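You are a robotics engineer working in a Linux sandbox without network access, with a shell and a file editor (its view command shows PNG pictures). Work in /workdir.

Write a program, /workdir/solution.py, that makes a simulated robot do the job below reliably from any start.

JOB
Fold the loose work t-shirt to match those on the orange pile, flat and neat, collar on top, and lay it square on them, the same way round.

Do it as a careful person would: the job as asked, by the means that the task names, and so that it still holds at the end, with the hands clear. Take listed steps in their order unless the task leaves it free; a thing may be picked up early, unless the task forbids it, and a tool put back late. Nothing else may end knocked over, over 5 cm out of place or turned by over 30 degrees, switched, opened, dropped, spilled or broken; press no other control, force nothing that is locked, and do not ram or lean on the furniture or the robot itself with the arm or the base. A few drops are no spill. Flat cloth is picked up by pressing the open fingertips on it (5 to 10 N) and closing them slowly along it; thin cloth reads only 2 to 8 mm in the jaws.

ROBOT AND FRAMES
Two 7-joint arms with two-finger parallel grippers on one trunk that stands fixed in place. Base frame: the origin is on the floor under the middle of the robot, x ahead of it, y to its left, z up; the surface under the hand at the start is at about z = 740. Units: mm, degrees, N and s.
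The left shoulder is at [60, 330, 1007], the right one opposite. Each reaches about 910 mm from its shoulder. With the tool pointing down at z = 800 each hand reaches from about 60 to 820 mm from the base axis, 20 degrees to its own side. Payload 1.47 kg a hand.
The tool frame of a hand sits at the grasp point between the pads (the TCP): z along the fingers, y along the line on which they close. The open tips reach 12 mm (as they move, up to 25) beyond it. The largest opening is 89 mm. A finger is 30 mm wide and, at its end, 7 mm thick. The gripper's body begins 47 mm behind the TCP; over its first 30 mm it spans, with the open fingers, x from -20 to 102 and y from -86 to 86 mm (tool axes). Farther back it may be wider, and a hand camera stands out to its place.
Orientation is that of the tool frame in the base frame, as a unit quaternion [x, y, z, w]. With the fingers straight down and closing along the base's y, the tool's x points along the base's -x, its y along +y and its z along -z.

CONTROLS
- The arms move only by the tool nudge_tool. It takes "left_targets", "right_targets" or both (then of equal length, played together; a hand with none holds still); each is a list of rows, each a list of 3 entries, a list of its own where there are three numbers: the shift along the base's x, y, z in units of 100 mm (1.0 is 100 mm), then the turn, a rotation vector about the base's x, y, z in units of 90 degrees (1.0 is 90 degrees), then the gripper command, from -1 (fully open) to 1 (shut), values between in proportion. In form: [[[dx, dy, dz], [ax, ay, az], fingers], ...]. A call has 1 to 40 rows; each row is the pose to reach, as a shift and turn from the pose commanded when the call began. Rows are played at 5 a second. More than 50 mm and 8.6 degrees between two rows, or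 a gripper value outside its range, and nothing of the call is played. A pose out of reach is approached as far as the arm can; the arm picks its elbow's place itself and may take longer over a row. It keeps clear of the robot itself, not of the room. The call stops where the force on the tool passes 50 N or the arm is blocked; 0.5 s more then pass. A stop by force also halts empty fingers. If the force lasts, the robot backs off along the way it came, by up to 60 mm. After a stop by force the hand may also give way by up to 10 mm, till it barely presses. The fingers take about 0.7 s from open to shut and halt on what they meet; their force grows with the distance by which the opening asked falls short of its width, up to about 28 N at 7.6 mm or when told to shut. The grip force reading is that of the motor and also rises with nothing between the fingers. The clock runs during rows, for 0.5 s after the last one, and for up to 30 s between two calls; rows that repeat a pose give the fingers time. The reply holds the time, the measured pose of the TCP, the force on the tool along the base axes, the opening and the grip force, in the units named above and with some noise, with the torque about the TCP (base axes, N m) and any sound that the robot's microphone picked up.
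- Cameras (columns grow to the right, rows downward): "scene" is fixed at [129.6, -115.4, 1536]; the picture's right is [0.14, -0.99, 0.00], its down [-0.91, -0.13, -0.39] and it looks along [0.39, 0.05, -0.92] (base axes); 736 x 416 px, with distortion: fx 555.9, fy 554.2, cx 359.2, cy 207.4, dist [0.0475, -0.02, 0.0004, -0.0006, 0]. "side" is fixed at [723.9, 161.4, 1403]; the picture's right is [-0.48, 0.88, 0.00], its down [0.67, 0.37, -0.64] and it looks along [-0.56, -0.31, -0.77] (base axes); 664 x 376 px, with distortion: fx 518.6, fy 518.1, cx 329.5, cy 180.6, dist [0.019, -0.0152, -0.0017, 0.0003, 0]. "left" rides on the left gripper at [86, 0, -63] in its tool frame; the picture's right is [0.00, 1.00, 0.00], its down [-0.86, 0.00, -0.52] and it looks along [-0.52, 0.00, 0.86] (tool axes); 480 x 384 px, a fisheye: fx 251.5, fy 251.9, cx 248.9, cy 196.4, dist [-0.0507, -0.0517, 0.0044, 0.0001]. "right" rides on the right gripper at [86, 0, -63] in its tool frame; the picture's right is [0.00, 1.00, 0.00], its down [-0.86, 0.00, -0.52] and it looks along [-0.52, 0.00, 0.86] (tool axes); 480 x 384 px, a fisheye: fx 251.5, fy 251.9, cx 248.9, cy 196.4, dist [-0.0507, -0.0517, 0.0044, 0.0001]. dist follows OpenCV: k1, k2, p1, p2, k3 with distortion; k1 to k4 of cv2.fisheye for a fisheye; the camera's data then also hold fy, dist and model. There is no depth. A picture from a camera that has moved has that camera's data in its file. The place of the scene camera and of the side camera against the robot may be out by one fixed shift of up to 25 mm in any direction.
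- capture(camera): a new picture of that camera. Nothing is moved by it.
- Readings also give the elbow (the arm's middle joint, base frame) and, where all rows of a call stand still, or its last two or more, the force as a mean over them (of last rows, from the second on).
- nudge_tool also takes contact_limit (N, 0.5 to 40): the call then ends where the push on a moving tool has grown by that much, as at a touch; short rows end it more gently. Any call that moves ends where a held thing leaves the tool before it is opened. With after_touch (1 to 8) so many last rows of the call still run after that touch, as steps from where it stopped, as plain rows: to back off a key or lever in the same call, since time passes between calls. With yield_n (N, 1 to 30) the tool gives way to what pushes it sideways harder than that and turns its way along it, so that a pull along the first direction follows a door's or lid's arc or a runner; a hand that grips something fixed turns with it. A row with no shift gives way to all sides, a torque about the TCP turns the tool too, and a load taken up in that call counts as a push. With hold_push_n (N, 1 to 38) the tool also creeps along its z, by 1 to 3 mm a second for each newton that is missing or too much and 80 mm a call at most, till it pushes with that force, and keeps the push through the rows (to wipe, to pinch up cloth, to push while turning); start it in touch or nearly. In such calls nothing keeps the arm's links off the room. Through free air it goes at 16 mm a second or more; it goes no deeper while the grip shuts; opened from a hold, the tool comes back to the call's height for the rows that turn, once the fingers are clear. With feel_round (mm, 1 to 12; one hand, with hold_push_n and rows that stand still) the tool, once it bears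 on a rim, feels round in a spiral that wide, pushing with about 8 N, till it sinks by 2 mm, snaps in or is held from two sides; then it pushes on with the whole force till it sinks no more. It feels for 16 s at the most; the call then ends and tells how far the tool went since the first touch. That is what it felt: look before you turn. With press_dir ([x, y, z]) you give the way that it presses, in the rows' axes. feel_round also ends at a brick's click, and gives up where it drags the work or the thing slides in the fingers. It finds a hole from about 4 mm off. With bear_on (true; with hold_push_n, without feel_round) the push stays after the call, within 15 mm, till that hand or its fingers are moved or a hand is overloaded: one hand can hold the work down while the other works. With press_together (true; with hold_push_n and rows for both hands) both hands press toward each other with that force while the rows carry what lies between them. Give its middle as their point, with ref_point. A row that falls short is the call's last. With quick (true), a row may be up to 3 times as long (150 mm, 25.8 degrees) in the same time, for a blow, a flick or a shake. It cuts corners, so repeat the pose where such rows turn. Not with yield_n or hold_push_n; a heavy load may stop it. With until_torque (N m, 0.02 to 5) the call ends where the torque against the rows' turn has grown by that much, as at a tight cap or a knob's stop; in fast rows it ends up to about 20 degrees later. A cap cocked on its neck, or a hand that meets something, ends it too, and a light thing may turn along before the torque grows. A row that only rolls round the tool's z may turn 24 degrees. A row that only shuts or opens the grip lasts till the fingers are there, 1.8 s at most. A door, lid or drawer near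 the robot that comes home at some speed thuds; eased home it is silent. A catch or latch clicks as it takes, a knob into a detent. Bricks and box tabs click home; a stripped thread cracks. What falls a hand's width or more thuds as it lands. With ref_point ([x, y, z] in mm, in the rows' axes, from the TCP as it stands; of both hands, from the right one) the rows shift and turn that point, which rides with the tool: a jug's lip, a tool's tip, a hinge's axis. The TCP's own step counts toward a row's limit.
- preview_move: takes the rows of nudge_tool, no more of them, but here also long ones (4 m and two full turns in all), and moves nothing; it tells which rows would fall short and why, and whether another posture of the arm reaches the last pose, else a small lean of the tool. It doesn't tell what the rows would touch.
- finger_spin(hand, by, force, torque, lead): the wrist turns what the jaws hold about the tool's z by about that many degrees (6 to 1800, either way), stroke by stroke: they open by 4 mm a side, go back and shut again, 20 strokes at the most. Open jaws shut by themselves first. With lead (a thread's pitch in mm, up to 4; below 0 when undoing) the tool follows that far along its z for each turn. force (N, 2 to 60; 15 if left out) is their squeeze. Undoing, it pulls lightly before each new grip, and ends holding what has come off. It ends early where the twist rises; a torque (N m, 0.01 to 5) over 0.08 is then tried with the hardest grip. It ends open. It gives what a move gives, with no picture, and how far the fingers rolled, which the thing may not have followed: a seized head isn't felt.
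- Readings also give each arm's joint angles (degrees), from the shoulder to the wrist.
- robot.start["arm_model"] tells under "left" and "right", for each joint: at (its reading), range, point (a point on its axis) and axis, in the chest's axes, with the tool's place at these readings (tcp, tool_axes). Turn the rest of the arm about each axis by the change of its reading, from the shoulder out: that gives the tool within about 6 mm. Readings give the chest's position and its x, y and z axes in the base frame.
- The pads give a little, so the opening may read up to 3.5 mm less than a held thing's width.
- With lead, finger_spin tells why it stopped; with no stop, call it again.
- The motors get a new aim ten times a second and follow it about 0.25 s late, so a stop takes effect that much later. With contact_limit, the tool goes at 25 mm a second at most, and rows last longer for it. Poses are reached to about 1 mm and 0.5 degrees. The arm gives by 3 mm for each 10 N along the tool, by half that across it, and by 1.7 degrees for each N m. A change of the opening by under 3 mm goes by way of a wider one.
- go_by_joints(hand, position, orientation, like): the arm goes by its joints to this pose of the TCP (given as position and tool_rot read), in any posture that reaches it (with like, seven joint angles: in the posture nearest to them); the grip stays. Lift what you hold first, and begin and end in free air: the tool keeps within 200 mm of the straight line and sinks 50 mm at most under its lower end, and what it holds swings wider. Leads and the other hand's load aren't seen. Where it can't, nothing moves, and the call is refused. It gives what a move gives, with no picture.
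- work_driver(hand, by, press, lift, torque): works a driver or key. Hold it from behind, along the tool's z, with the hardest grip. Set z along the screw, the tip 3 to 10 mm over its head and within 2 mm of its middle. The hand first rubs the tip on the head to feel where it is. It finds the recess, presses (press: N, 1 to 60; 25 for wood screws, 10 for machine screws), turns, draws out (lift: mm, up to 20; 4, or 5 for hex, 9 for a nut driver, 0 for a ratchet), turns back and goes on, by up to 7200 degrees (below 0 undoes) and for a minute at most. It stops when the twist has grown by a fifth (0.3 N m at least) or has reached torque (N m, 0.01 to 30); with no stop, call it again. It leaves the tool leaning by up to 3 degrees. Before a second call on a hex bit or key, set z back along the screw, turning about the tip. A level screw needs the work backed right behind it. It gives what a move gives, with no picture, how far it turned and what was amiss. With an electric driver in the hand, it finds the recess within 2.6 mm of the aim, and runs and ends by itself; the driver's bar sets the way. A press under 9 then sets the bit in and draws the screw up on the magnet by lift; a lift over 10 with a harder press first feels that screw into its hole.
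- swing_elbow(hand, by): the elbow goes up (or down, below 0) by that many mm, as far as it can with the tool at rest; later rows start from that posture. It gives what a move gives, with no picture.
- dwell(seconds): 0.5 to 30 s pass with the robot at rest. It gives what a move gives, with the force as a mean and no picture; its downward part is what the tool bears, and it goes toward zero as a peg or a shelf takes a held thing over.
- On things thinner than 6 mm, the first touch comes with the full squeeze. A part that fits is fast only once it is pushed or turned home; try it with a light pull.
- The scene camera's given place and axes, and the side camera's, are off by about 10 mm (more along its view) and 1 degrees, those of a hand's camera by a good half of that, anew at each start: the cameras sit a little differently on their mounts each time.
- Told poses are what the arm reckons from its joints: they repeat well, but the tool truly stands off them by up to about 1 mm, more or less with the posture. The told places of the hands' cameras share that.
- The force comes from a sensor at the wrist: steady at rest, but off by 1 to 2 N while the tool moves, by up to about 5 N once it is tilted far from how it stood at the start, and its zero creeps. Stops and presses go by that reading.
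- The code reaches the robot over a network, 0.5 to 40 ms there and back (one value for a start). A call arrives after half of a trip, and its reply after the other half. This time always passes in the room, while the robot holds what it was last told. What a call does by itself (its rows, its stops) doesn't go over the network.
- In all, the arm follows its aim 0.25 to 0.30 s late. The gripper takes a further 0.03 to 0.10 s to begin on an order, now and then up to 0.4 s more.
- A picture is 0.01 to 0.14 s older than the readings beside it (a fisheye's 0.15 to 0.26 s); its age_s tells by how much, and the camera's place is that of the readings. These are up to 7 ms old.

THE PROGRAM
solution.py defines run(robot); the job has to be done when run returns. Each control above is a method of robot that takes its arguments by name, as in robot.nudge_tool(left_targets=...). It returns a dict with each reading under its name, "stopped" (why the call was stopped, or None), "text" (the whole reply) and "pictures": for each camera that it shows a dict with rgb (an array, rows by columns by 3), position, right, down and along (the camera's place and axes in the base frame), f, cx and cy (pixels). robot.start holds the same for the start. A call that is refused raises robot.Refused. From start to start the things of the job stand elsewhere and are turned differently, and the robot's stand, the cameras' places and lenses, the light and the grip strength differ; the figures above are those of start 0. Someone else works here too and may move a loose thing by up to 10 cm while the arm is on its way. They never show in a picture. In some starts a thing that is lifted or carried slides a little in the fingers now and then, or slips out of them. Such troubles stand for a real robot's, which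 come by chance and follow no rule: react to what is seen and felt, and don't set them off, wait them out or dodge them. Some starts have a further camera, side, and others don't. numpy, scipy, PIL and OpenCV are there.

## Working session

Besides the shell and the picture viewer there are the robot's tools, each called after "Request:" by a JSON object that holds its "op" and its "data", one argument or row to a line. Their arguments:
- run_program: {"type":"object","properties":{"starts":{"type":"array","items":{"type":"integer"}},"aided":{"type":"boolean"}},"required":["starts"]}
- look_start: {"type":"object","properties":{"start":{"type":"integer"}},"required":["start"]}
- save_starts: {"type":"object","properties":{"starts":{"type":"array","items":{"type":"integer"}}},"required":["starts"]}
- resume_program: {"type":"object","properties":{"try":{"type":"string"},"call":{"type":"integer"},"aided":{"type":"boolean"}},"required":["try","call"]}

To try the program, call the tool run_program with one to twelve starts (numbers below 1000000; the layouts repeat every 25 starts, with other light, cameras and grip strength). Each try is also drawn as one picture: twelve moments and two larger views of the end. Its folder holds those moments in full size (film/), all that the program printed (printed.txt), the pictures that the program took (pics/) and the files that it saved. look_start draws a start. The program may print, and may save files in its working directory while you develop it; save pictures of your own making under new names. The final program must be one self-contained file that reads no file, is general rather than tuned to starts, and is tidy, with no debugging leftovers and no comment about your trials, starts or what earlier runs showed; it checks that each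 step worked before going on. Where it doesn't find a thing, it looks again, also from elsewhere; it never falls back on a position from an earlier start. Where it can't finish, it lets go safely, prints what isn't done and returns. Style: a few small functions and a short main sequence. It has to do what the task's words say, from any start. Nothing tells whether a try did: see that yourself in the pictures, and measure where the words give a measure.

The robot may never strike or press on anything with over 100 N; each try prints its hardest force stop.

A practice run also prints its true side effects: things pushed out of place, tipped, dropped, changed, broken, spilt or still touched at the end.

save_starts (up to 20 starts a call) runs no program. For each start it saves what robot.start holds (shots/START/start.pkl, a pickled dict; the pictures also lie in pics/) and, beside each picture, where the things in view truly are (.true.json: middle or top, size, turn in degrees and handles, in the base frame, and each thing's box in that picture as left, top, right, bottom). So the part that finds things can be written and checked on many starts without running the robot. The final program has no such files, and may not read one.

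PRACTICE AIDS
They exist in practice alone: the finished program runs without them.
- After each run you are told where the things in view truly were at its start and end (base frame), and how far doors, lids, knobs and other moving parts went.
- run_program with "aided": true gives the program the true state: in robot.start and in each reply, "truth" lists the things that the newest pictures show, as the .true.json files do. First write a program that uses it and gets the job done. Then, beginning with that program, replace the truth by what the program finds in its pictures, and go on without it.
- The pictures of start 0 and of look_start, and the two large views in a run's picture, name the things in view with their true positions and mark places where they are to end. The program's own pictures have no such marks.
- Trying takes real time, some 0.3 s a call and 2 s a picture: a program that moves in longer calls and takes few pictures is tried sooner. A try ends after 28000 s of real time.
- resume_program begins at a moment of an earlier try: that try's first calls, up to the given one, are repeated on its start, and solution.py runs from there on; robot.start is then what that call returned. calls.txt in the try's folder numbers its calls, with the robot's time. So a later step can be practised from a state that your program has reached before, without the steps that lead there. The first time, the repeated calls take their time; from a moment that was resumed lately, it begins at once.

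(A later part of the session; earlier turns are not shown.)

View /workdir/dev/m.png

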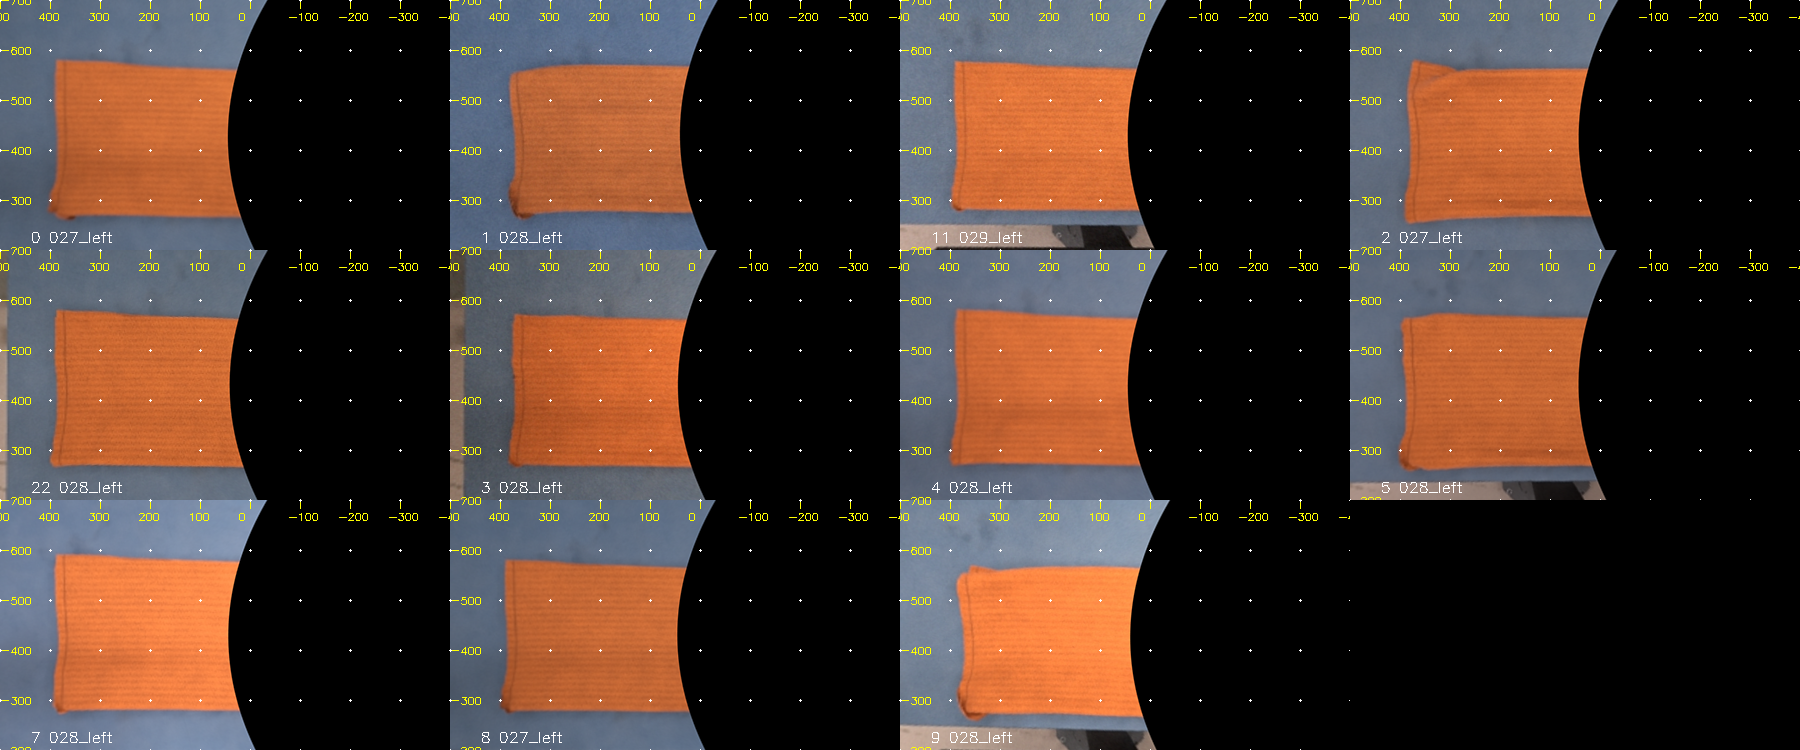

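```bash
cd /workdir; ls; ls dev runs | head -100; cat dev/lib0.py; cat dev/lib1.py
```

```text
dev
pics
runs
shots
solution.py
start0
dev:
e3.py
lay.py
lib0.py
lib1.py
m.png
mont.py
o.png
o1.py
o2.png
ov.py
sheet.py
sheet_right.png
sheet_scene.png

runs:
002_start1
004_start0
005_start0
006_start0
006_start16
007_start0
007_start16
007_start17
007_start2
008_start0
008_start1
008_start11
008_start2
008_start22
008_start3
008_start4
008_start5
008_start6
008_start7
008_start8
008_start9
import pickle
import numpy as np
import cv2
from scipy.spatial.transform import Rotation as Rot

HANDS = ("left", "right")
DOWN = Rot.from_quat([0, 1, 0, 0])


def tool(yaw=0.0, pitch=0.0, roll=0.0):
    return Rot.from_euler("z", yaw, degrees=True) * Rot.from_euler("y", pitch, degrees=True) * Rot.from_euler("x", roll, degrees=True) * DOWN


class Arms:
    def __init__(self, robot):
        self.robot = robot
        self.last = robot.start
        self.grip = {h: (-1.0 if robot.start[h + "_gripper_width"] > 80 else 1.0 if robot.start[h + "_gripper_width"] < 12 else 1 - robot.start[h + "_gripper_width"] / 44.5) for h in HANDS}

    def pos(self, h):
        return np.array(self.last[h + "_position"], float)

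    def rot(self, h):
        return Rot.from_quat(self.last[h + "_tool_rot"])

    def play(self, paths, **kw):
        """paths: hand -> list of (pos, rot, grip), one per row."""
        n = max(len(p) for p in paths.values())
        for a in range(0, n, 40):
            args = {}
            for h, path in paths.items():
                p0, r0 = self.pos(h), self.rot(h)
                part = [path[min(i, len(path) - 1)] for i in range(a, min(n, a + 40))]
                args[h + "_targets"] = [[((p - p0) / 100).tolist(), ((r * r0.inv()).as_rotvec(degrees=True) / 90).tolist(), float(g)] for p, r, g in part]
                self.grip[h] = part[-1][2]
            self.last = self.robot.nudge_tool(**args, **kw)
            if self.last["stopped"]:
                print("stopped:", self.last["stopped"])
                break
        return self.last

    def go(self, step=40.0, **goals):
        kw = {k: goals.pop(k) for k in list(goals) if k not in HANDS}
        ways = {h: (g if isinstance(g, list) else [g]) for h, g in goals.items()}
        cur = {h: (self.pos(h), self.rot(h), self.grip[h]) for h in ways}
        paths = {h: [] for h in ways}
        for k in range(max(len(w) for w in ways.values())):
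            nxt = {}
            for h, w in ways.items():
                g = tuple(w[min(k, len(w) - 1)]) + (None, None)
                nxt[h] = (np.array(g[0], float), cur[h][1] if g[1] is None else g[1], cur[h][2] if g[2] is None else g[2])
            n = max(1, *[int(np.ceil(max(np.linalg.norm(nxt[h][0] - cur[h][0]) / step, np.degrees((nxt[h][1] * cur[h][1].inv()).magnitude()) / 7.5))) for h in ways])
            for h in ways:
                turn = (nxt[h][1] * cur[h][1].inv()).as_rotvec()
                for i in range(1, n + 1):
                    t = i / n
                    paths[h].append((cur[h][0] + t * (nxt[h][0] - cur[h][0]), Rot.from_rotvec(t * turn) * cur[h][1], cur[h][2] + t * (nxt[h][2] - cur[h][2])))
            cur = nxt
        return self.play(paths, **kw)

    def shot(self, cam):
        r = self.robot.capture(camera=cam)
        return r["pictures"][cam]


def project(pic, pts):
    d = np.asarray(pts, float) - pic["position"]
    x, y, z = d @ pic["right"], d @ pic["down"], d @ pic["along"]
    k = pic["dist"]
    if pic["model"] == "fisheye":
        r = np.hypot(x, y) + 1e-9
        t = np.arctan2(r, z)
        s = t * (1 + k[0] * t**2 + k[1] * t**4 + k[2] * t**6 + k[3] * t**8) / r
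        u, v, ok = x * s, y * s, t < 1.12
    else:
        a, b = x / np.maximum(z, 1e-6), y / np.maximum(z, 1e-6)
        r2 = a * a + b * b
        s = 1 + k[0] * r2 + k[1] * r2**2 + k[4] * r2**3
        u = a * s + 2 * k[2] * a * b + k[3] * (r2 + 2 * a * a)
        v = b * s + k[2] * (r2 + 2 * b * b) + 2 * k[3] * a * b
        ok = (z > 0) & (r2 < 1)
    return pic["f"] * u + pic["cx"], pic["fy"] * v + pic["cy"], ok


def ortho(pic, z=742, res=1.0, xr=(100, 950), yr=(-850, 700)):
    xs = np.arange(xr[1], xr[0], -res); ys = np.arange(yr[1], yr[0], -res)
    X, Y = np.meshgrid(xs, ys, indexing="ij")
    u, v, ok = project(pic, np.stack([X, Y, np.full_like(X, z)], -1))
    u[~ok] = -10
    return cv2.remap(np.ascontiguousarray(pic["rgb"]), u.astype(np.float32), v.astype(np.float32), cv2.INTER_CUBIC)


def brief(r, tag=""):
    print(tag, "t=%.1f" % r["clock"], r["stopped"] or "", *[f"| {h[0]} p={r[h+'_position']} F={r[h+'_contact_force']} w={r[h+'_gripper_width']} g={r[h+'_finger_force']}" for h in HANDS])


def opening(mm):
    return 1 - mm / 44.5


def unit(v):
    v = np.asarray(v, float)
    return v / np.linalg.norm(v)


def heading(v):
    return float(np.degrees(np.arctan2(v[1], v[0])))


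def tip_pose(xy, z, rot, ext=24.0):
    return np.array([xy[0], xy[1], z]) - rot.apply([0, 0, ext])


def pinch(A, goals, width=36, force=6, top=742):
    g = opening(width)
    A.go(**{h: (tip_pose(xy, top + 50, r), r, g) for h, (xy, r) in goals.items()})
    A.go(step=20, **{h: (tip_pose(xy, top + 9, r), r, g) for h, (xy, r) in goals.items()})
    paths = {h: [(A.pos(h), A.rot(h), g)] * 5 + [(A.pos(h), A.rot(h), opening(x)) for x in list(np.arange(width - 4, 7, -4.0)) + [0, 0, 0]] for h in goals}
    brief(A.play(paths, hold_push_n=force, press_dir=[0, 0, -1]), "pinch")
import pickle
import time
import numpy as np
import cv2
from scipy.spatial.transform import Rotation as Rot

HANDS = ("left", "right")
SHOULDER = {"left": np.array([60.0, 330, 1007]), "right": np.array([60.0, -330, 1007])}
DOWN = Rot.from_quat([0, 1, 0, 0])
TIP = 25.0
TABLE = 741.0
T0 = time.time()


def unit(v):
    v = np.asarray(v, float)
    return v / np.linalg.norm(v)


def heading(v):
    return float(np.degrees(np.arctan2(v[1], v[0])))


def along(deg):
    return np.array([np.cos(np.radians(deg)), np.sin(np.radians(deg))])


def pose(xy, z, yaw, lean=(0, 0)):
    """Fingertip place, turn about the vertical, and the lean of the fingers (degrees toward x and y)."""
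    return np.array([xy[0], xy[1], z, yaw, lean[0], lean[1]], float)


def tool_frame(p):
    rot = Rot.from_rotvec([p[5], -p[4], 0], degrees=True) * Rot.from_euler("z", p[3], degrees=True) * DOWN
    return p[:3] - rot.apply([0, 0, TIP]), rot


def stretch(hand, p):
    tcp, rot = tool_frame(p)
    z = rot.apply([0, 0, 1])
    d = tcp - 247 * z - SHOULDER[hand]
    return np.hypot(d @ z, np.linalg.norm(d - (d @ z) * z) - 76)


def reachable(hand, p, way=None, most=625):
    out = unit(p[:2] - SHOULDER[hand][:2])
    way = out if way is None else way * np.sign(way @ out)
    tries = [p + np.r_[0, 0, 0, 0, a * way] for a in np.arange(0, 80, 1.0)]
    need = np.array([stretch(hand, q) for q in tries])
    return tries[int(np.argmax(need <= most)) if need.min() <= most else int(need.argmin())]


class Arms:
    def __init__(self, robot):
        self.robot = robot
        self.last = robot.start
        self.at = {h: self.measured(h, 150 if h == "left" else -150) for h in HANDS}
        self.gap = {h: (0 if self.width(h) < 12 else self.width(h)) for h in HANDS}
        if robot.start["clock"] < 0.01:
            self.at = {h: self.measured(h, 0) for h in HANDS}

    def width(self, h):
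        return self.last[h + "_gripper_width"]

    def frame(self, h):
        return np.array(self.last[h + "_position"], float), Rot.from_quat(self.last[h + "_tool_rot"])

    def measured(self, h, near):
        tcp, rot = self.frame(h)
        z = rot.apply([0, 0, 1])
        lean = z[:2] * np.degrees(np.arccos(np.clip(-z[2], -1, 1))) / max(np.hypot(*z[:2]), 1e-9)
        flat = Rot.from_rotvec([lean[1], -lean[0], 0], degrees=True).inv() * rot * DOWN.inv()
        yaw = flat.as_rotvec(degrees=True)[2]
        tip = tcp + TIP * z
        return pose(tip, tip[2], near + (yaw - near + 180) % 360 - 180, lean)

    def play(self, paths, gaps=None, **kw):
        n = max(len(p) for p in paths.values())
        for a in range(0, n, 40):
            args, rows = {}, range(a, min(n, a + 40))
            for h, path in paths.items():
                p0, r0 = self.frame(h)
                args[h + "_targets"] = []
                for i in rows:
                    self.at[h] = path[min(i, len(path) - 1)]
                    if gaps and h in gaps:
                        self.gap[h] = gaps[h][min(i, len(gaps[h]) - 1)]
                    p, r = tool_frame(self.at[h])
                    args[h + "_targets"].append([((p - p0) / 100).tolist(), ((r * r0.inv()).as_rotvec(degrees=True) / 90).tolist(), float(np.clip(1 - self.gap[h] / 44.5, -1, 1))])
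            self.last = self.robot.nudge_tool(**args, **kw)
            if self.last["stopped"] or "hold_push_n" in kw:
                for h in paths:
                    self.at[h] = self.measured(h, self.at[h][3])
            if self.last["stopped"]:
                log("stopped:", self.last["stopped"])
                break
        return self.last

    def move(self, ways, step=40.0, gap=None, ease=0, **kw):
        """Both hands through their waypoints together."""
        ways = {h: np.vstack([self.at[h], w]) for h, w in ways.items()}
        turn = 22.0 if kw.get("quick") else 7.5
        cost = np.zeros(len(next(iter(ways.values()))) - 1)
        for w in ways.values():
            d = np.diff(w, axis=0)
            angle = np.abs(d[:, 3]) + np.linalg.norm(d[:, 4:], axis=1)
            cost = np.maximum(cost, np.maximum(np.linalg.norm(d[:, :3], axis=1) / step, angle / turn))
        s = np.r_[0, np.cumsum(cost + 1e-6)]
        n = int(np.ceil(s[-1])) + ease
        speed = np.minimum(1, np.minimum(np.arange(1, n + 1), np.arange(n, 0, -1)) / (ease + 1))
        t = np.cumsum(speed) / speed.sum() * s[-1]
        paths = {h: np.array([np.interp(t, s, c) for c in w.T]).T for h, w in ways.items()}
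        gaps = None if gap is None else {h: [gap] for h in ways}
        return self.play(paths, gaps, **kw)

    def shot(self, cam):
        self.seen = self.robot.capture(camera=cam)
        return self.seen["pictures"][cam]


LOG = []


def log(*a):
    LOG.append(" ".join(str(x) for x in a))
    open("log.txt", "w").write("\n".join(LOG) + "\n")


def truth(r, tag):
    for t in r.get("truth") or []:
        log("TRUTH", tag, {k: v for k, v in t.items() if k in ("name", "centre", "yaw", "corners", "own_corners", "neck", "top_z")})


def brief(r, tag=""):
    log(tag, "t=%.1f wall=%.0f" % (r["clock"], time.time() - T0), r["stopped"] or "", *[f"| {h[0]} p={r[h+'_position']} F={r[h+'_contact_force']} w={r[h+'_gripper_width']} g={r[h+'_finger_force']}" for h in HANDS])
    for line in r["text"].split("\n"):
        if ":" not in line or "short" in line or "reach" in line:
            log("   ", line)


def up(p, dz):
    return p + [0, 0, dz, 0, 0, 0]


def pinch(A, goals, width=36, force=4.0):
    A.move({h: [up(p, 60)] for h, p in goals.items()}, step=110, gap=width, quick=True)
    A.move({h: [up(p, 1)] for h, p in goals.items()}, step=25)
    brief(A.last, "over")
    gaps = [width] * 2 + list(np.arange(width - 6, 7, -6.0)) + [0]
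    brief(A.play({h: [A.at[h]] * len(gaps) for h in goals}, {h: gaps for h in goals}, hold_push_n=force, press_dir=[0, 0, -1]), "pinch")


def let_go(A, hands, width=30, rise=70):
    A.play({h: [A.at[h]] * 2 for h in hands}, {h: [width] for h in hands})
    brief(A.move({h: [up(A.at[h], rise)] for h in hands}, step=20), "let go")


def survey(A):
    A.move({"left": [pose((400, 330), 1100, 180, (0, 0))], "right": [pose((400, -330), 1100, -180, (0, 0))]}, step=110, gap=89, quick=True)
    A.move({"left": [pose((400, 260), 1100, 180, (10, 0))], "right": [pose((400, -260), 1100, -180, (10, 0))]}, step=110, gap=89, quick=True)
    pics = [A.shot(c) for c in ("left", "right", "scene", "side")]
    return pics
```

```bash
cd /workdir; cat dev/e3.py; cat dev/mont.py; cat dev/ov.py
```

```text
NECKS = {(664, 34): 0, (664, 58): 1, (660, 46): 2, (677, 13): 3, (687, 39): 4, (715, 93): 5, (674, 164): 6, (686, 110): 7, (706, 20): 8, (693, 101): 9, (648, 1): 10, (730, 116): 11, (663, 6): 12, (670, 3): 13, (696, 66): 14, (661, 84): 15, (633, 50): 16, (668, 51): 17, (656, -3): 18, (695, 25): 19, (642, 100): 20, (646, 59): 21, (667, -31): 22, (739, 102): 23, (692, 32): 24}


def both(*ps):
    return {h: [p[h] for p in ps] for h in HANDS}


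def run(robot):
    A = Arms(robot)
    t = robot.start["truth"][0]
    HL, HR, SR, SL = [np.array(c[:2], float) for c in t["own_corners"]]
    N = np.array(t["neck"][:2], float)
    lay = NECKS[(int(N[0]), int(N[1]))]
    v1, v2 = lay % 4, lay // 4 % 3
    log("layout", lay, "v1", v1, "v2", v2)
    A.move({"right": [pose((450, -540), 1120, -90)]}, step=110, quick=True)
    A.shot("right"); truth(A.seen, "pile")
    pile = max([x for x in A.seen["truth"] if "folded" in x["name"]], key=lambda x: x["centre"][2])
    eu = unit(SL - SR); ev = np.array([-eu[1], eu[0]]); yaw = heading(-ev)
    e = unit(HL - HR); n = np.array([e[1], -e[0]]); a = heading(n)
    hem = HR + (104 + 15) * e - 3 * n
    g = pose(hem, TABLE + 6, a + 270, -6 * n)
    pinch(A, {"left": g}, 36, 2.5)
    A.shot("left")
    twist = (-90, -130, -90, -50)[v1]
    top = pose(N + 330 * ev - 20 * eu, TABLE + 285, yaw + 280 + twist)
    mid = (top + g) / 2 + [0, 0, 30, 0, 0, 0]
    brief(A.move({"left": [up(A.at["left"], 40) - np.r_[20 * n, 0, 0, 0, 0], mid, top]}, step=35, ease=1), "hem up")
    A.shot("side"); A.shot("left")
    sh = reachable("right", pose(N + 28 * ev - 136 * eu, TABLE + 2, yaw - 180), ev)
    pinch(A, {"right": sh}, 36, 5)
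    x0, y0, D = 300, 60, 640
    lean = (50, 0, 50, 70)[v1]
    def pair(x, z, d=D, dz=0, yl=180, ll=lean):
        return {"left": pose((x + 15, y0 + d / 2), z, yl, (0, -ll)), "right": pose((x, y0 - d / 2), z + dz, -270)}
    first = {"left": up(A.at["left"], 10), "right": up(A.at["right"], 120) + [-20, 0, 0, 0, 0, 0]}
    yl = (180, 150, 120, 180)[v1]
    brief(A.move(both(first, pair(x0 + 30, TABLE + 400, D - 60, 0, yl, lean / 2), pair(x0, TABLE + 555, D, 0, (yl + 180) / 2)), step=40, ease=2), "hang")
    A.shot("side"); A.shot("scene"); A.shot("left")
    brief(A.move(both(pair(x0 + 20, TABLE + 520, D, 5), pair(x0 + 290, TABLE + 275, D, 35, 180, lean * .7)), step=35, ease=1), "phase 1")
    brief(A.move(both(pair(x0 + 150, TABLE + 150, D, 15, 180, lean * .6), pair(x0 - 10, TABLE + 15, D, 0, 180, lean * .4)), step=35, ease=1), "phase 2")
    let_go(A, HANDS)
    A.move({"left": [pose((430, 260), 1100, 90, (0, 0))], "right": [pose((430, -200), 1100, -180, (0, 0))]}, step=110, gap=89, quick=True)
    A.shot("left"); A.shot("scene"); A.shot("right"); truth(A.seen, "strip")
    t = [x for x in A.seen["truth"] if "loose" in x["name"]][0]
    neck = np.array(t["neck"][:2], float)
    # step 2
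    ym = neck[1] + 347
    near, far = x0 - 18, x0 - 18 + 284
    l0 = (0, 25, 0)[v2]
    goals = {"left": pose((far - 22, ym), TABLE + 8 + l0 * 0.2, 0, (-max(l0, 5), 0)), "right": pose((near + 22, ym), TABLE + 8, -180, (5, 0))}
    pinch(A, goals, 44, 7)
    A.shot("left"); A.shot("right")
    Wd = far - near - 44
    def edge(c, z, h, ll=0):
        # c: place of the left grip, h: where the collar half faces
        r = np.array(c) + Wd * along(h - 90)
        L = pose(c, z, h + 90, ll * along(h - 90))
        return {"left": reachable("left", L, most=630), "right": reachable("right", pose(r, z, h - 90, -8 * along(h - 90)))}
    c0 = A.at["left"][:2]
    brief(A.move(both(edge(c0, TABLE + 100, -90, l0), edge(c0, TABLE + 390, -90, l0)), step=35, ease=1), "half")
    A.shot("side"); A.shot("scene"); A.shot("right")
    P = np.array(pile["centre"][:2], float); ph = pile["yaw"] + 90; ptop = pile["centre"][2] + 10
    f, l = along(ph), along(ph + 90)
    NL = P - f * (186 - 10) + l * Wd / 2
    Z = ptop + 385
    def limit(p, way):
        while np.linalg.norm(p - SHOULDER["left"][:2]) > 862:
            p = p + way
        return p
    brief(A.move(both(edge((560, 100), Z, -45, 25), edge((560, 0), Z, 0, 35)), step=40, ease=1), "turn")
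    if v2 in (0, 1):
        land = limit(NL + f * 365, l); h = ph
    else:
        h = ph + 35; land = limit(NL + f * 420, l)
    log("pile", P, ph, "NL", NL, "land", land, "offset", (land - NL) @ f, (land - NL) @ l)
    brief(A.move(both(*[edge(np.array([560, 0]) * (1 - s) + land * s, Z, h * s, 35) for s in (.25, .5, .75, 1)]), step=35, ease=2), "over pile")
    A.shot("side"); A.shot("scene"); A.shot("right")
    off = (land - NL) @ l
    if v2 == 0:
        way = [edge(land - f * 20, ptop + 340, h, 35), edge(land - f * 190, ptop + 180, h, 35), edge(NL + l * off, ptop + 25, h, 35)]
        brief(A.move(both(*way), step=30, ease=1), "laid")
        A.shot("side"); A.shot("scene"); A.shot("right"); truth(A.seen, "laid")
        brief(A.move(both(edge(NL + l * off / 2, ptop + 22, h, 35), edge(NL, ptop + 20, h, 35)), step=20, ease=1), "shifted")
    else:
        way = [edge(land + (NL - land) * s, z, hh, 35) for s, z, hh in ((.05, ptop + 340, h), (.4, ptop + 170, h), (.7, ptop + 50, (h + ph) / 2), (1, ptop + 20, ph))]
        brief(A.move(both(*way), step=25, ease=1), "laid")
    A.shot("side"); A.shot("left"); A.shot("right"); truth(A.seen, "placed")
    A.play({h: [A.at[h]] * 2 for h in HANDS}, {h: [36] for h in HANDS})
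    A.move({"left": [A.at["left"] + [-10, 50, 60, 0, 0, 0]], "right": [up(A.at["right"], 80)]}, step=20)
    A.move({"left": [pose((400, 100), 1050, 90)], "right": [pose(P, 1150, -90)]}, step=110, gap=89, quick=True)
    A.shot("side"); A.shot("scene"); A.shot("left"); A.shot("right"); truth(A.seen, "end")
    brief(A.last, "end")
import sys,glob,cv2,numpy as np,os
# mont.py run cols width pattern...
run,cols,w=sys.argv[1],int(sys.argv[2]),int(sys.argv[3])
runs=sorted(glob.glob(f'runs/{int(run):03d}_*') if run.isdigit() else glob.glob('runs/'+run))
fs=[]
for run in runs:
  for p in sys.argv[4:]: fs+=sorted(glob.glob(f'{run}/{p}.png'))
ims=[]
for f in fs:
    im=cv2.imread(f); im=cv2.resize(im,(w,int(im.shape[0]*w/im.shape[1])),interpolation=cv2.INTER_AREA)
    cv2.putText(im,(f.split('/')[1][9:]+' ' if len(runs)>1 else '')+os.path.basename(f)[:-4],(4,16),0,0.55,(0,255,255),2); ims.append(im)
rows=[]
for i in range(0,len(ims),cols):
    r=ims[i:i+cols]; h=max(x.shape[0] for x in r)
    r=[np.pad(x,((0,h-x.shape[0]),(0,0),(0,0))) for x in r]; r=np.hstack(r)
    rows.append(np.pad(r,((0,0),(0,cols*w-r.shape[1]),(0,0))))
cv2.imwrite('dev/m.png',np.vstack(rows))
import sys,glob; sys.path.insert(0,'dev')
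from lib0 import *
import json
def load(f):
    p=json.load(open(f[:-4]+'.json')); p={k:(np.array(v) if isinstance(v,list) else v) for k,v in p.items()}
    p['rgb']=cv2.imread(f)[:,:,::-1].copy(); return p
def grid(im,res,xr,yr):
    im=im.copy()
    for x in range(100,1000,100):
        r=int((xr[1]-x)/res); cv2.line(im,(0,r),(8,r),(255,255,0),1); cv2.putText(im,str(x),(10,r+4),0,0.35,(255,255,0),1)
    for y in range(-800,800,100):
        c=int((yr[1]-y)/res); cv2.line(im,(c,0),(c,8),(255,255,0),1); cv2.putText(im,str(y),(c-12,20),0,0.35,(255,255,0),1)
    for x in range(100,1000,100):
        for y in range(-800,800,100):
            cv2.circle(im,(int((yr[1]-y)/res),int((xr[1]-x)/res)),1,(255,255,255),-1)
    return im
if __name__=='__main__':
    # ov.py run cols res z x0 x1 y0 y1 sel...   (sel: cam:index)
    run=sys.argv[1]; cols=int(sys.argv[2]); res=float(sys.argv[3]); z=float(sys.argv[4]); xr=tuple(map(int,sys.argv[5:7])); yr=tuple(map(int,sys.argv[7:9]))
    runs=sorted(glob.glob(f'runs/{int(run):03d}_*') if run.isdigit() else glob.glob('runs/'+run)); ims=[]
    for r in runs:
        for sel in sys.argv[9:]:
            cam,i=sel.split(':'); fs=sorted(glob.glob(f'{r}/pics/*_{cam}.png'))
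            try: f=fs[int(i)]
            except IndexError: continue
            im=grid(ortho(load(f),z,res,xr,yr),res,xr,yr); cv2.putText(im,r[14:]+' '+f.split('/')[-1][:-4],(30,im.shape[0]-8),0,0.5,(255,255,255),1); ims.append(im)
    while len(ims)%cols: ims.append(ims[0]*0)
    cv2.imwrite('dev/m.png',np.vstack([np.hstack(ims[i:i+cols]) for i in range(0,len(ims),cols)])[:,:,::-1])
```

```bash
cd /workdir; ls runs/008_start1 runs/008_start1/pics; cut -c1-330 runs/008_start1/log.txt; grep -h stopped runs/008_start22/log.txt; python dev/mont.py 008_start1 4 480 'pics/*side'
```

```text
runs/008_start1:
calls.txt
film
film.png
log.txt
pics
printed.txt
solution.py

runs/008_start1/pics:
000_left.json
000_left.png
000_right.json
000_right.png
000_scene.json
000_scene.png
000_side.json
000_side.png
002_right.json
002_right.png
008_left.json
008_left.png
010_side.json
010_side.png
011_left.json
011_left.png
019_side.json
019_side.png
020_scene.json
020_scene.png
021_left.json
021_left.png
028_left.json
028_left.png
029_scene.json
029_scene.png
030_right.json
030_right.png
035_left.json
035_left.png
036_right.json
036_right.png
038_side.json
038_side.png
039_scene.json
039_scene.png
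040_right.json
040_right.png
044_side.json
044_side.png
045_scene.json
045_scene.png
046_right.json
046_right.png
048_side.json
048_side.png
049_scene.json
049_scene.png
050_right.json
050_right.png
052_side.json
052_side.png
053_left.json
053_left.png
054_right.json
054_right.png
059_side.json
059_side.png
060_scene.json
060_scene.png
061_left.json
061_left.png
062_right.json
062_right.png
layout 1 v1 1 v2 0
TRUTH pile {'name': 'loose work t-shirt', 'centre': [454.0, 44.0, 744.0], 'corners': [[214.0, 236.0, 741.0], [427.0, -278.0, 743.0], [589.0, -320.0, 741.0], [456.0, 411.0, 742.0]], 'top_z': 758.0, 'own_corners': [[427.0, 357.0, 747.0], [662.0, -78.0, 746.0], [589.0, -320.0, 741.0], [478.0, 396.0, 741.0]], 'neck': [664.0, 58.0, 7
TRUTH pile {'name': 'folded orange t-shirt', 'centre': [534.0, -583.0, 789.0], 'yaw': -77.0}
TRUTH pile {'name': 'folded orange t-shirt', 'centre': [542.0, -588.0, 769.0], 'yaw': -76.0}
TRUTH pile {'name': 'folded orange t-shirt', 'centre': [547.0, -578.0, 749.0], 'yaw': -79.0}
over t=6.3 wall=12  | l p=[605.5, 26.6, 774.2] F=[0.4, -0.3, -0.2] w=36.0 g=0.2 | r p=[449.6, -539.7, 1145.3] F=[-0.2, -0.2, -0.1] w=88.8 g=0.2
pinch t=14.0 wall=149  | l p=[604.7, 26.6, 768.4] F=[-0.4, 0.0, 2.4] w=2.8 g=7.9 | r p=[449.6, -539.7, 1145.3] F=[-0.4, -0.3, -0.2] w=88.8 g=0.1
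hem up t=19.0 wall=204  | l p=[340.9, -11.7, 1049.6] F=[0.1, -0.4, -0.9] w=2.8 g=8.6 | r p=[449.6, -539.8, 1145.3] F=[-0.4, -0.1, -0.4] w=88.8 g=0.2
over t=22.1 wall=242  | l p=[340.9, -11.7, 1049.5] F=[0.2, -0.3, -0.3] w=2.8 g=8.1 | r p=[658.3, -81.3, 770.7] F=[-0.3, -0.3, 0.2] w=36.0 g=0.0
pinch t=25.0 wall=305  | l p=[340.9, -11.7, 1049.6] F=[0.2, -0.2, -0.6] w=2.8 g=8.2 | r p=[658.2, -79.9, 766.2] F=[-0.4, -0.4, 5.5] w=4.0 g=27.4
hang t=30.3 wall=437  | l p=[315.3, 379.9, 1322.0] F=[0.1, -2.1, -1.0] w=3.2 g=9.0 | r p=[299.2, -260.7, 1317.3] F=[0.3, 1.6, -1.1] w=3.5 g=28.1
phase 1 t=33.8 wall=507  | l p=[605.7, 379.7, 1039.7] F=[0.5, -1.3, -0.6] w=3.2 g=8.8 | r p=[590.2, -260.2, 1076.3] F=[0.1, 1.4, -0.8] w=3.5 g=27.9
phase 2 t=37.2 wall=578  | l p=[303.9, 379.8, 781.2] F=[0.3, -0.9, -0.2] w=3.2 g=8.8 | r p=[289.5, -259.5, 780.5] F=[-0.5, 0.9, 0.4] w=3.5 g=27.7
let go t=39.6 wall=597  | l p=[304.6, 380.0, 851.3] F=[0.3, -0.1, -0.2] w=30.0 g=0.0 | r p=[289.6, -259.4, 852.0] F=[-0.5, -0.2, -0.3] w=29.5 g=0.0
TRUTH strip {'name': 'loose work t-shirt', 'centre': [414.0, 24.0, 746.0], 'corners': [[267.0, 370.0, 752.0], [271.0, -260.0, 743.0], [547.0, -277.0, 746.0], [546.0, 380.0, 755.0]], 'top_z': 768.0, 'own_corners': [[490.0, 382.0, 742.0], [320.0, 380.0, 741.0], [460.0, -162.0, 745.0], [337.0, -143.0, 741.0]], 'neck': [410.0, -283.
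over t=44.4 wall=608  | l p=[546.6, 63.2, 774.4] F=[0.4, -0.2, -0.3] w=44.0 g=0.0 | r p=[301.8, 64.5, 775.8] F=[-0.3, -0.1, 0.1] w=44.0 g=0.2
pinch t=52.3 wall=725  | l p=[548.3, 62.3, 769.4] F=[0.1, -0.8, 6.9] w=8.5 g=4.7 | r p=[302.5, 65.8, 769.6] F=[-0.8, -0.6, 6.8] w=8.0 g=6.4
half t=55.5 wall=780  | l p=[544.1, 64.3, 1150.1] F=[0.1, 0.0, -1.0] w=4.0 g=24.6 | r p=[301.8, 60.7, 1150.7] F=[-0.2, -0.2, -1.0] w=6.8 g=2.7
turn t=60.0 wall=827  | l p=[560.3, 13.4, 1204.7] F=[0.4, -0.4, -1.2] w=3.5 g=22.4 | r p=[560.3, -243.8, 1209.1] F=[-0.5, -0.3, -0.7] w=4.5 g=27.6
pile [ 534. -583.] 13.0 NL [ 335.51674208 -505.66697779] land [ 659.89361917 -288.12240395] offset 365.00000000000705 139.00000000000216
over pile t=63.0 wall=859  | l p=[648.6, -267.8, 1194.1] F=[1.0, -1.3, -0.9] w=3.2 g=22.2 | r p=[701.8, -521.6, 1206.3] F=[-1.2, 0.7, -0.1] w=4.5 g=27.9
laid t=67.5 wall=906  | l p=[301.2, -356.0, 844.0] F=[0.7, 0.3, -0.7] w=3.2 g=22.3 | r p=[358.9, -607.1, 848.7] F=[0.5, 0.0, 0.2] w=4.0 g=27.9
TRUTH laid {'name': 'loose work t-shirt', 'centre': [472.0, -460.0, 791.0], 'corners': [[301.0, -360.0, 811.0], [360.0, -639.0, 814.0], [658.0, -577.0, 837.0], [573.0, -264.0, 751.0]], 'top_z': 844.0, 'own_corners': [[482.0, -313.0, 744.0], [638.0, -596.0, 817.0], [578.0, -471.0, 804.0], [577.0, -392.0, 770.0]], 'neck': [646.0, 
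TRUTH laid {'name': 'folded orange t-shirt', 'centre': [534.0, -583.0, 789.0], 'yaw': -77.0}
shifted t=69.9 wall=940  | l p=[330.9, -487.7, 836.3] F=[0.2, -0.9, -0.2] w=3.2 g=21.8 | r p=[390.5, -742.7, 843.7] F=[-0.1, 2.2, 1.0] w=4.5 g=27.8
TRUTH placed {'name': 'loose work t-shirt', 'centre': [439.0, -549.0, 795.0], 'corners': [[287.0, -488.0, 782.0], [399.0, -770.0, 805.0], [650.0, -594.0, 835.0], [435.0, -326.0, 742.0]], 'top_z': 844.0, 'own_corners': [[388.0, -399.0, 745.0], [642.0, -617.0, 811.0], [532.0, -523.0, 807.0], [507.0, -442.0, 777.0]], 'neck': [574.0
TRUTH placed {'name': 'folded orange t-shirt', 'centre': [532.0, -611.0, 789.0], 'yaw': -66.0}
TRUTH end {'name': 'loose work t-shirt', 'centre': [435.0, -549.0, 791.0], 'corners': [[239.0, -537.0, 754.0], [384.0, -763.0, 815.0], [651.0, -594.0, 834.0], [424.0, -323.0, 741.0]], 'top_z': 837.0, 'own_corners': [[388.0, -398.0, 745.0], [642.0, -617.0, 810.0], [532.0, -523.0, 804.0], [508.0, -440.0, 776.0]], 'neck': [574.0, -
TRUTH end {'name': 'folded orange t-shirt', 'centre': [532.0, -611.0, 789.0], 'yaw': -66.0}
TRUTH end {'name': 'folded orange t-shirt', 'centre': [540.0, -605.0, 769.0], 'yaw': -71.0}
TRUTH end {'name': 'folded orange t-shirt', 'centre': [544.0, -594.0, 749.0], 'yaw': -74.0}
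end t=75.5 wall=981  | l p=[400.1, 99.9, 1074.4] F=[0.0, -0.1, -0.4] w=88.8 g=0.1 | r p=[533.1, -584.3, 1174.6] F=[0.1, -0.5, -0.2] w=88.8 g=0.1
stopped: stopped in row 5 (right hand): the force on the tool passed its limit at 50 N (the readings are from after the stop); the commanded pose is now the measured one
hang t=27.6 wall=334 stopped in row 5 (right hand): the force on the tool passed its limit at 50 N (the readings are from after the stop); the commanded pose is now the measured one | l p=[336.2, -60.4, 1056.9] F=[-1.5, -0.9, 0.4] w=3.1 g=5.7 | r p=[636.1, -167.3, 841.6] F=[6.9, -27.5, -11.8] w=3.9 g=27.3
```

View /workdir/dev/m.png

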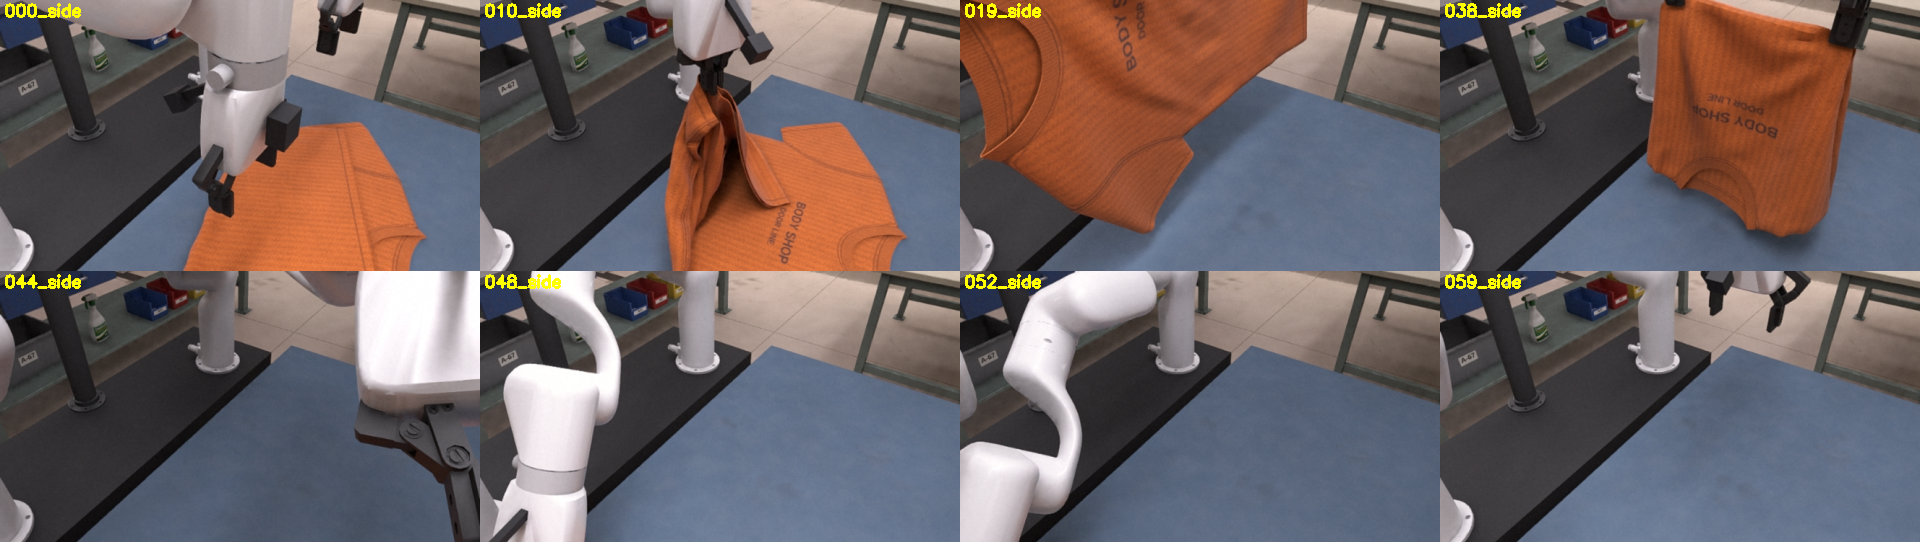

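```bash
cd /workdir; python dev/mont.py 008_start1 4 480 'pics/0[3-6]*right' 'pics/0[3-6]*scene' 'pics/0[3-6]*left'
```

```text
(no output)
```

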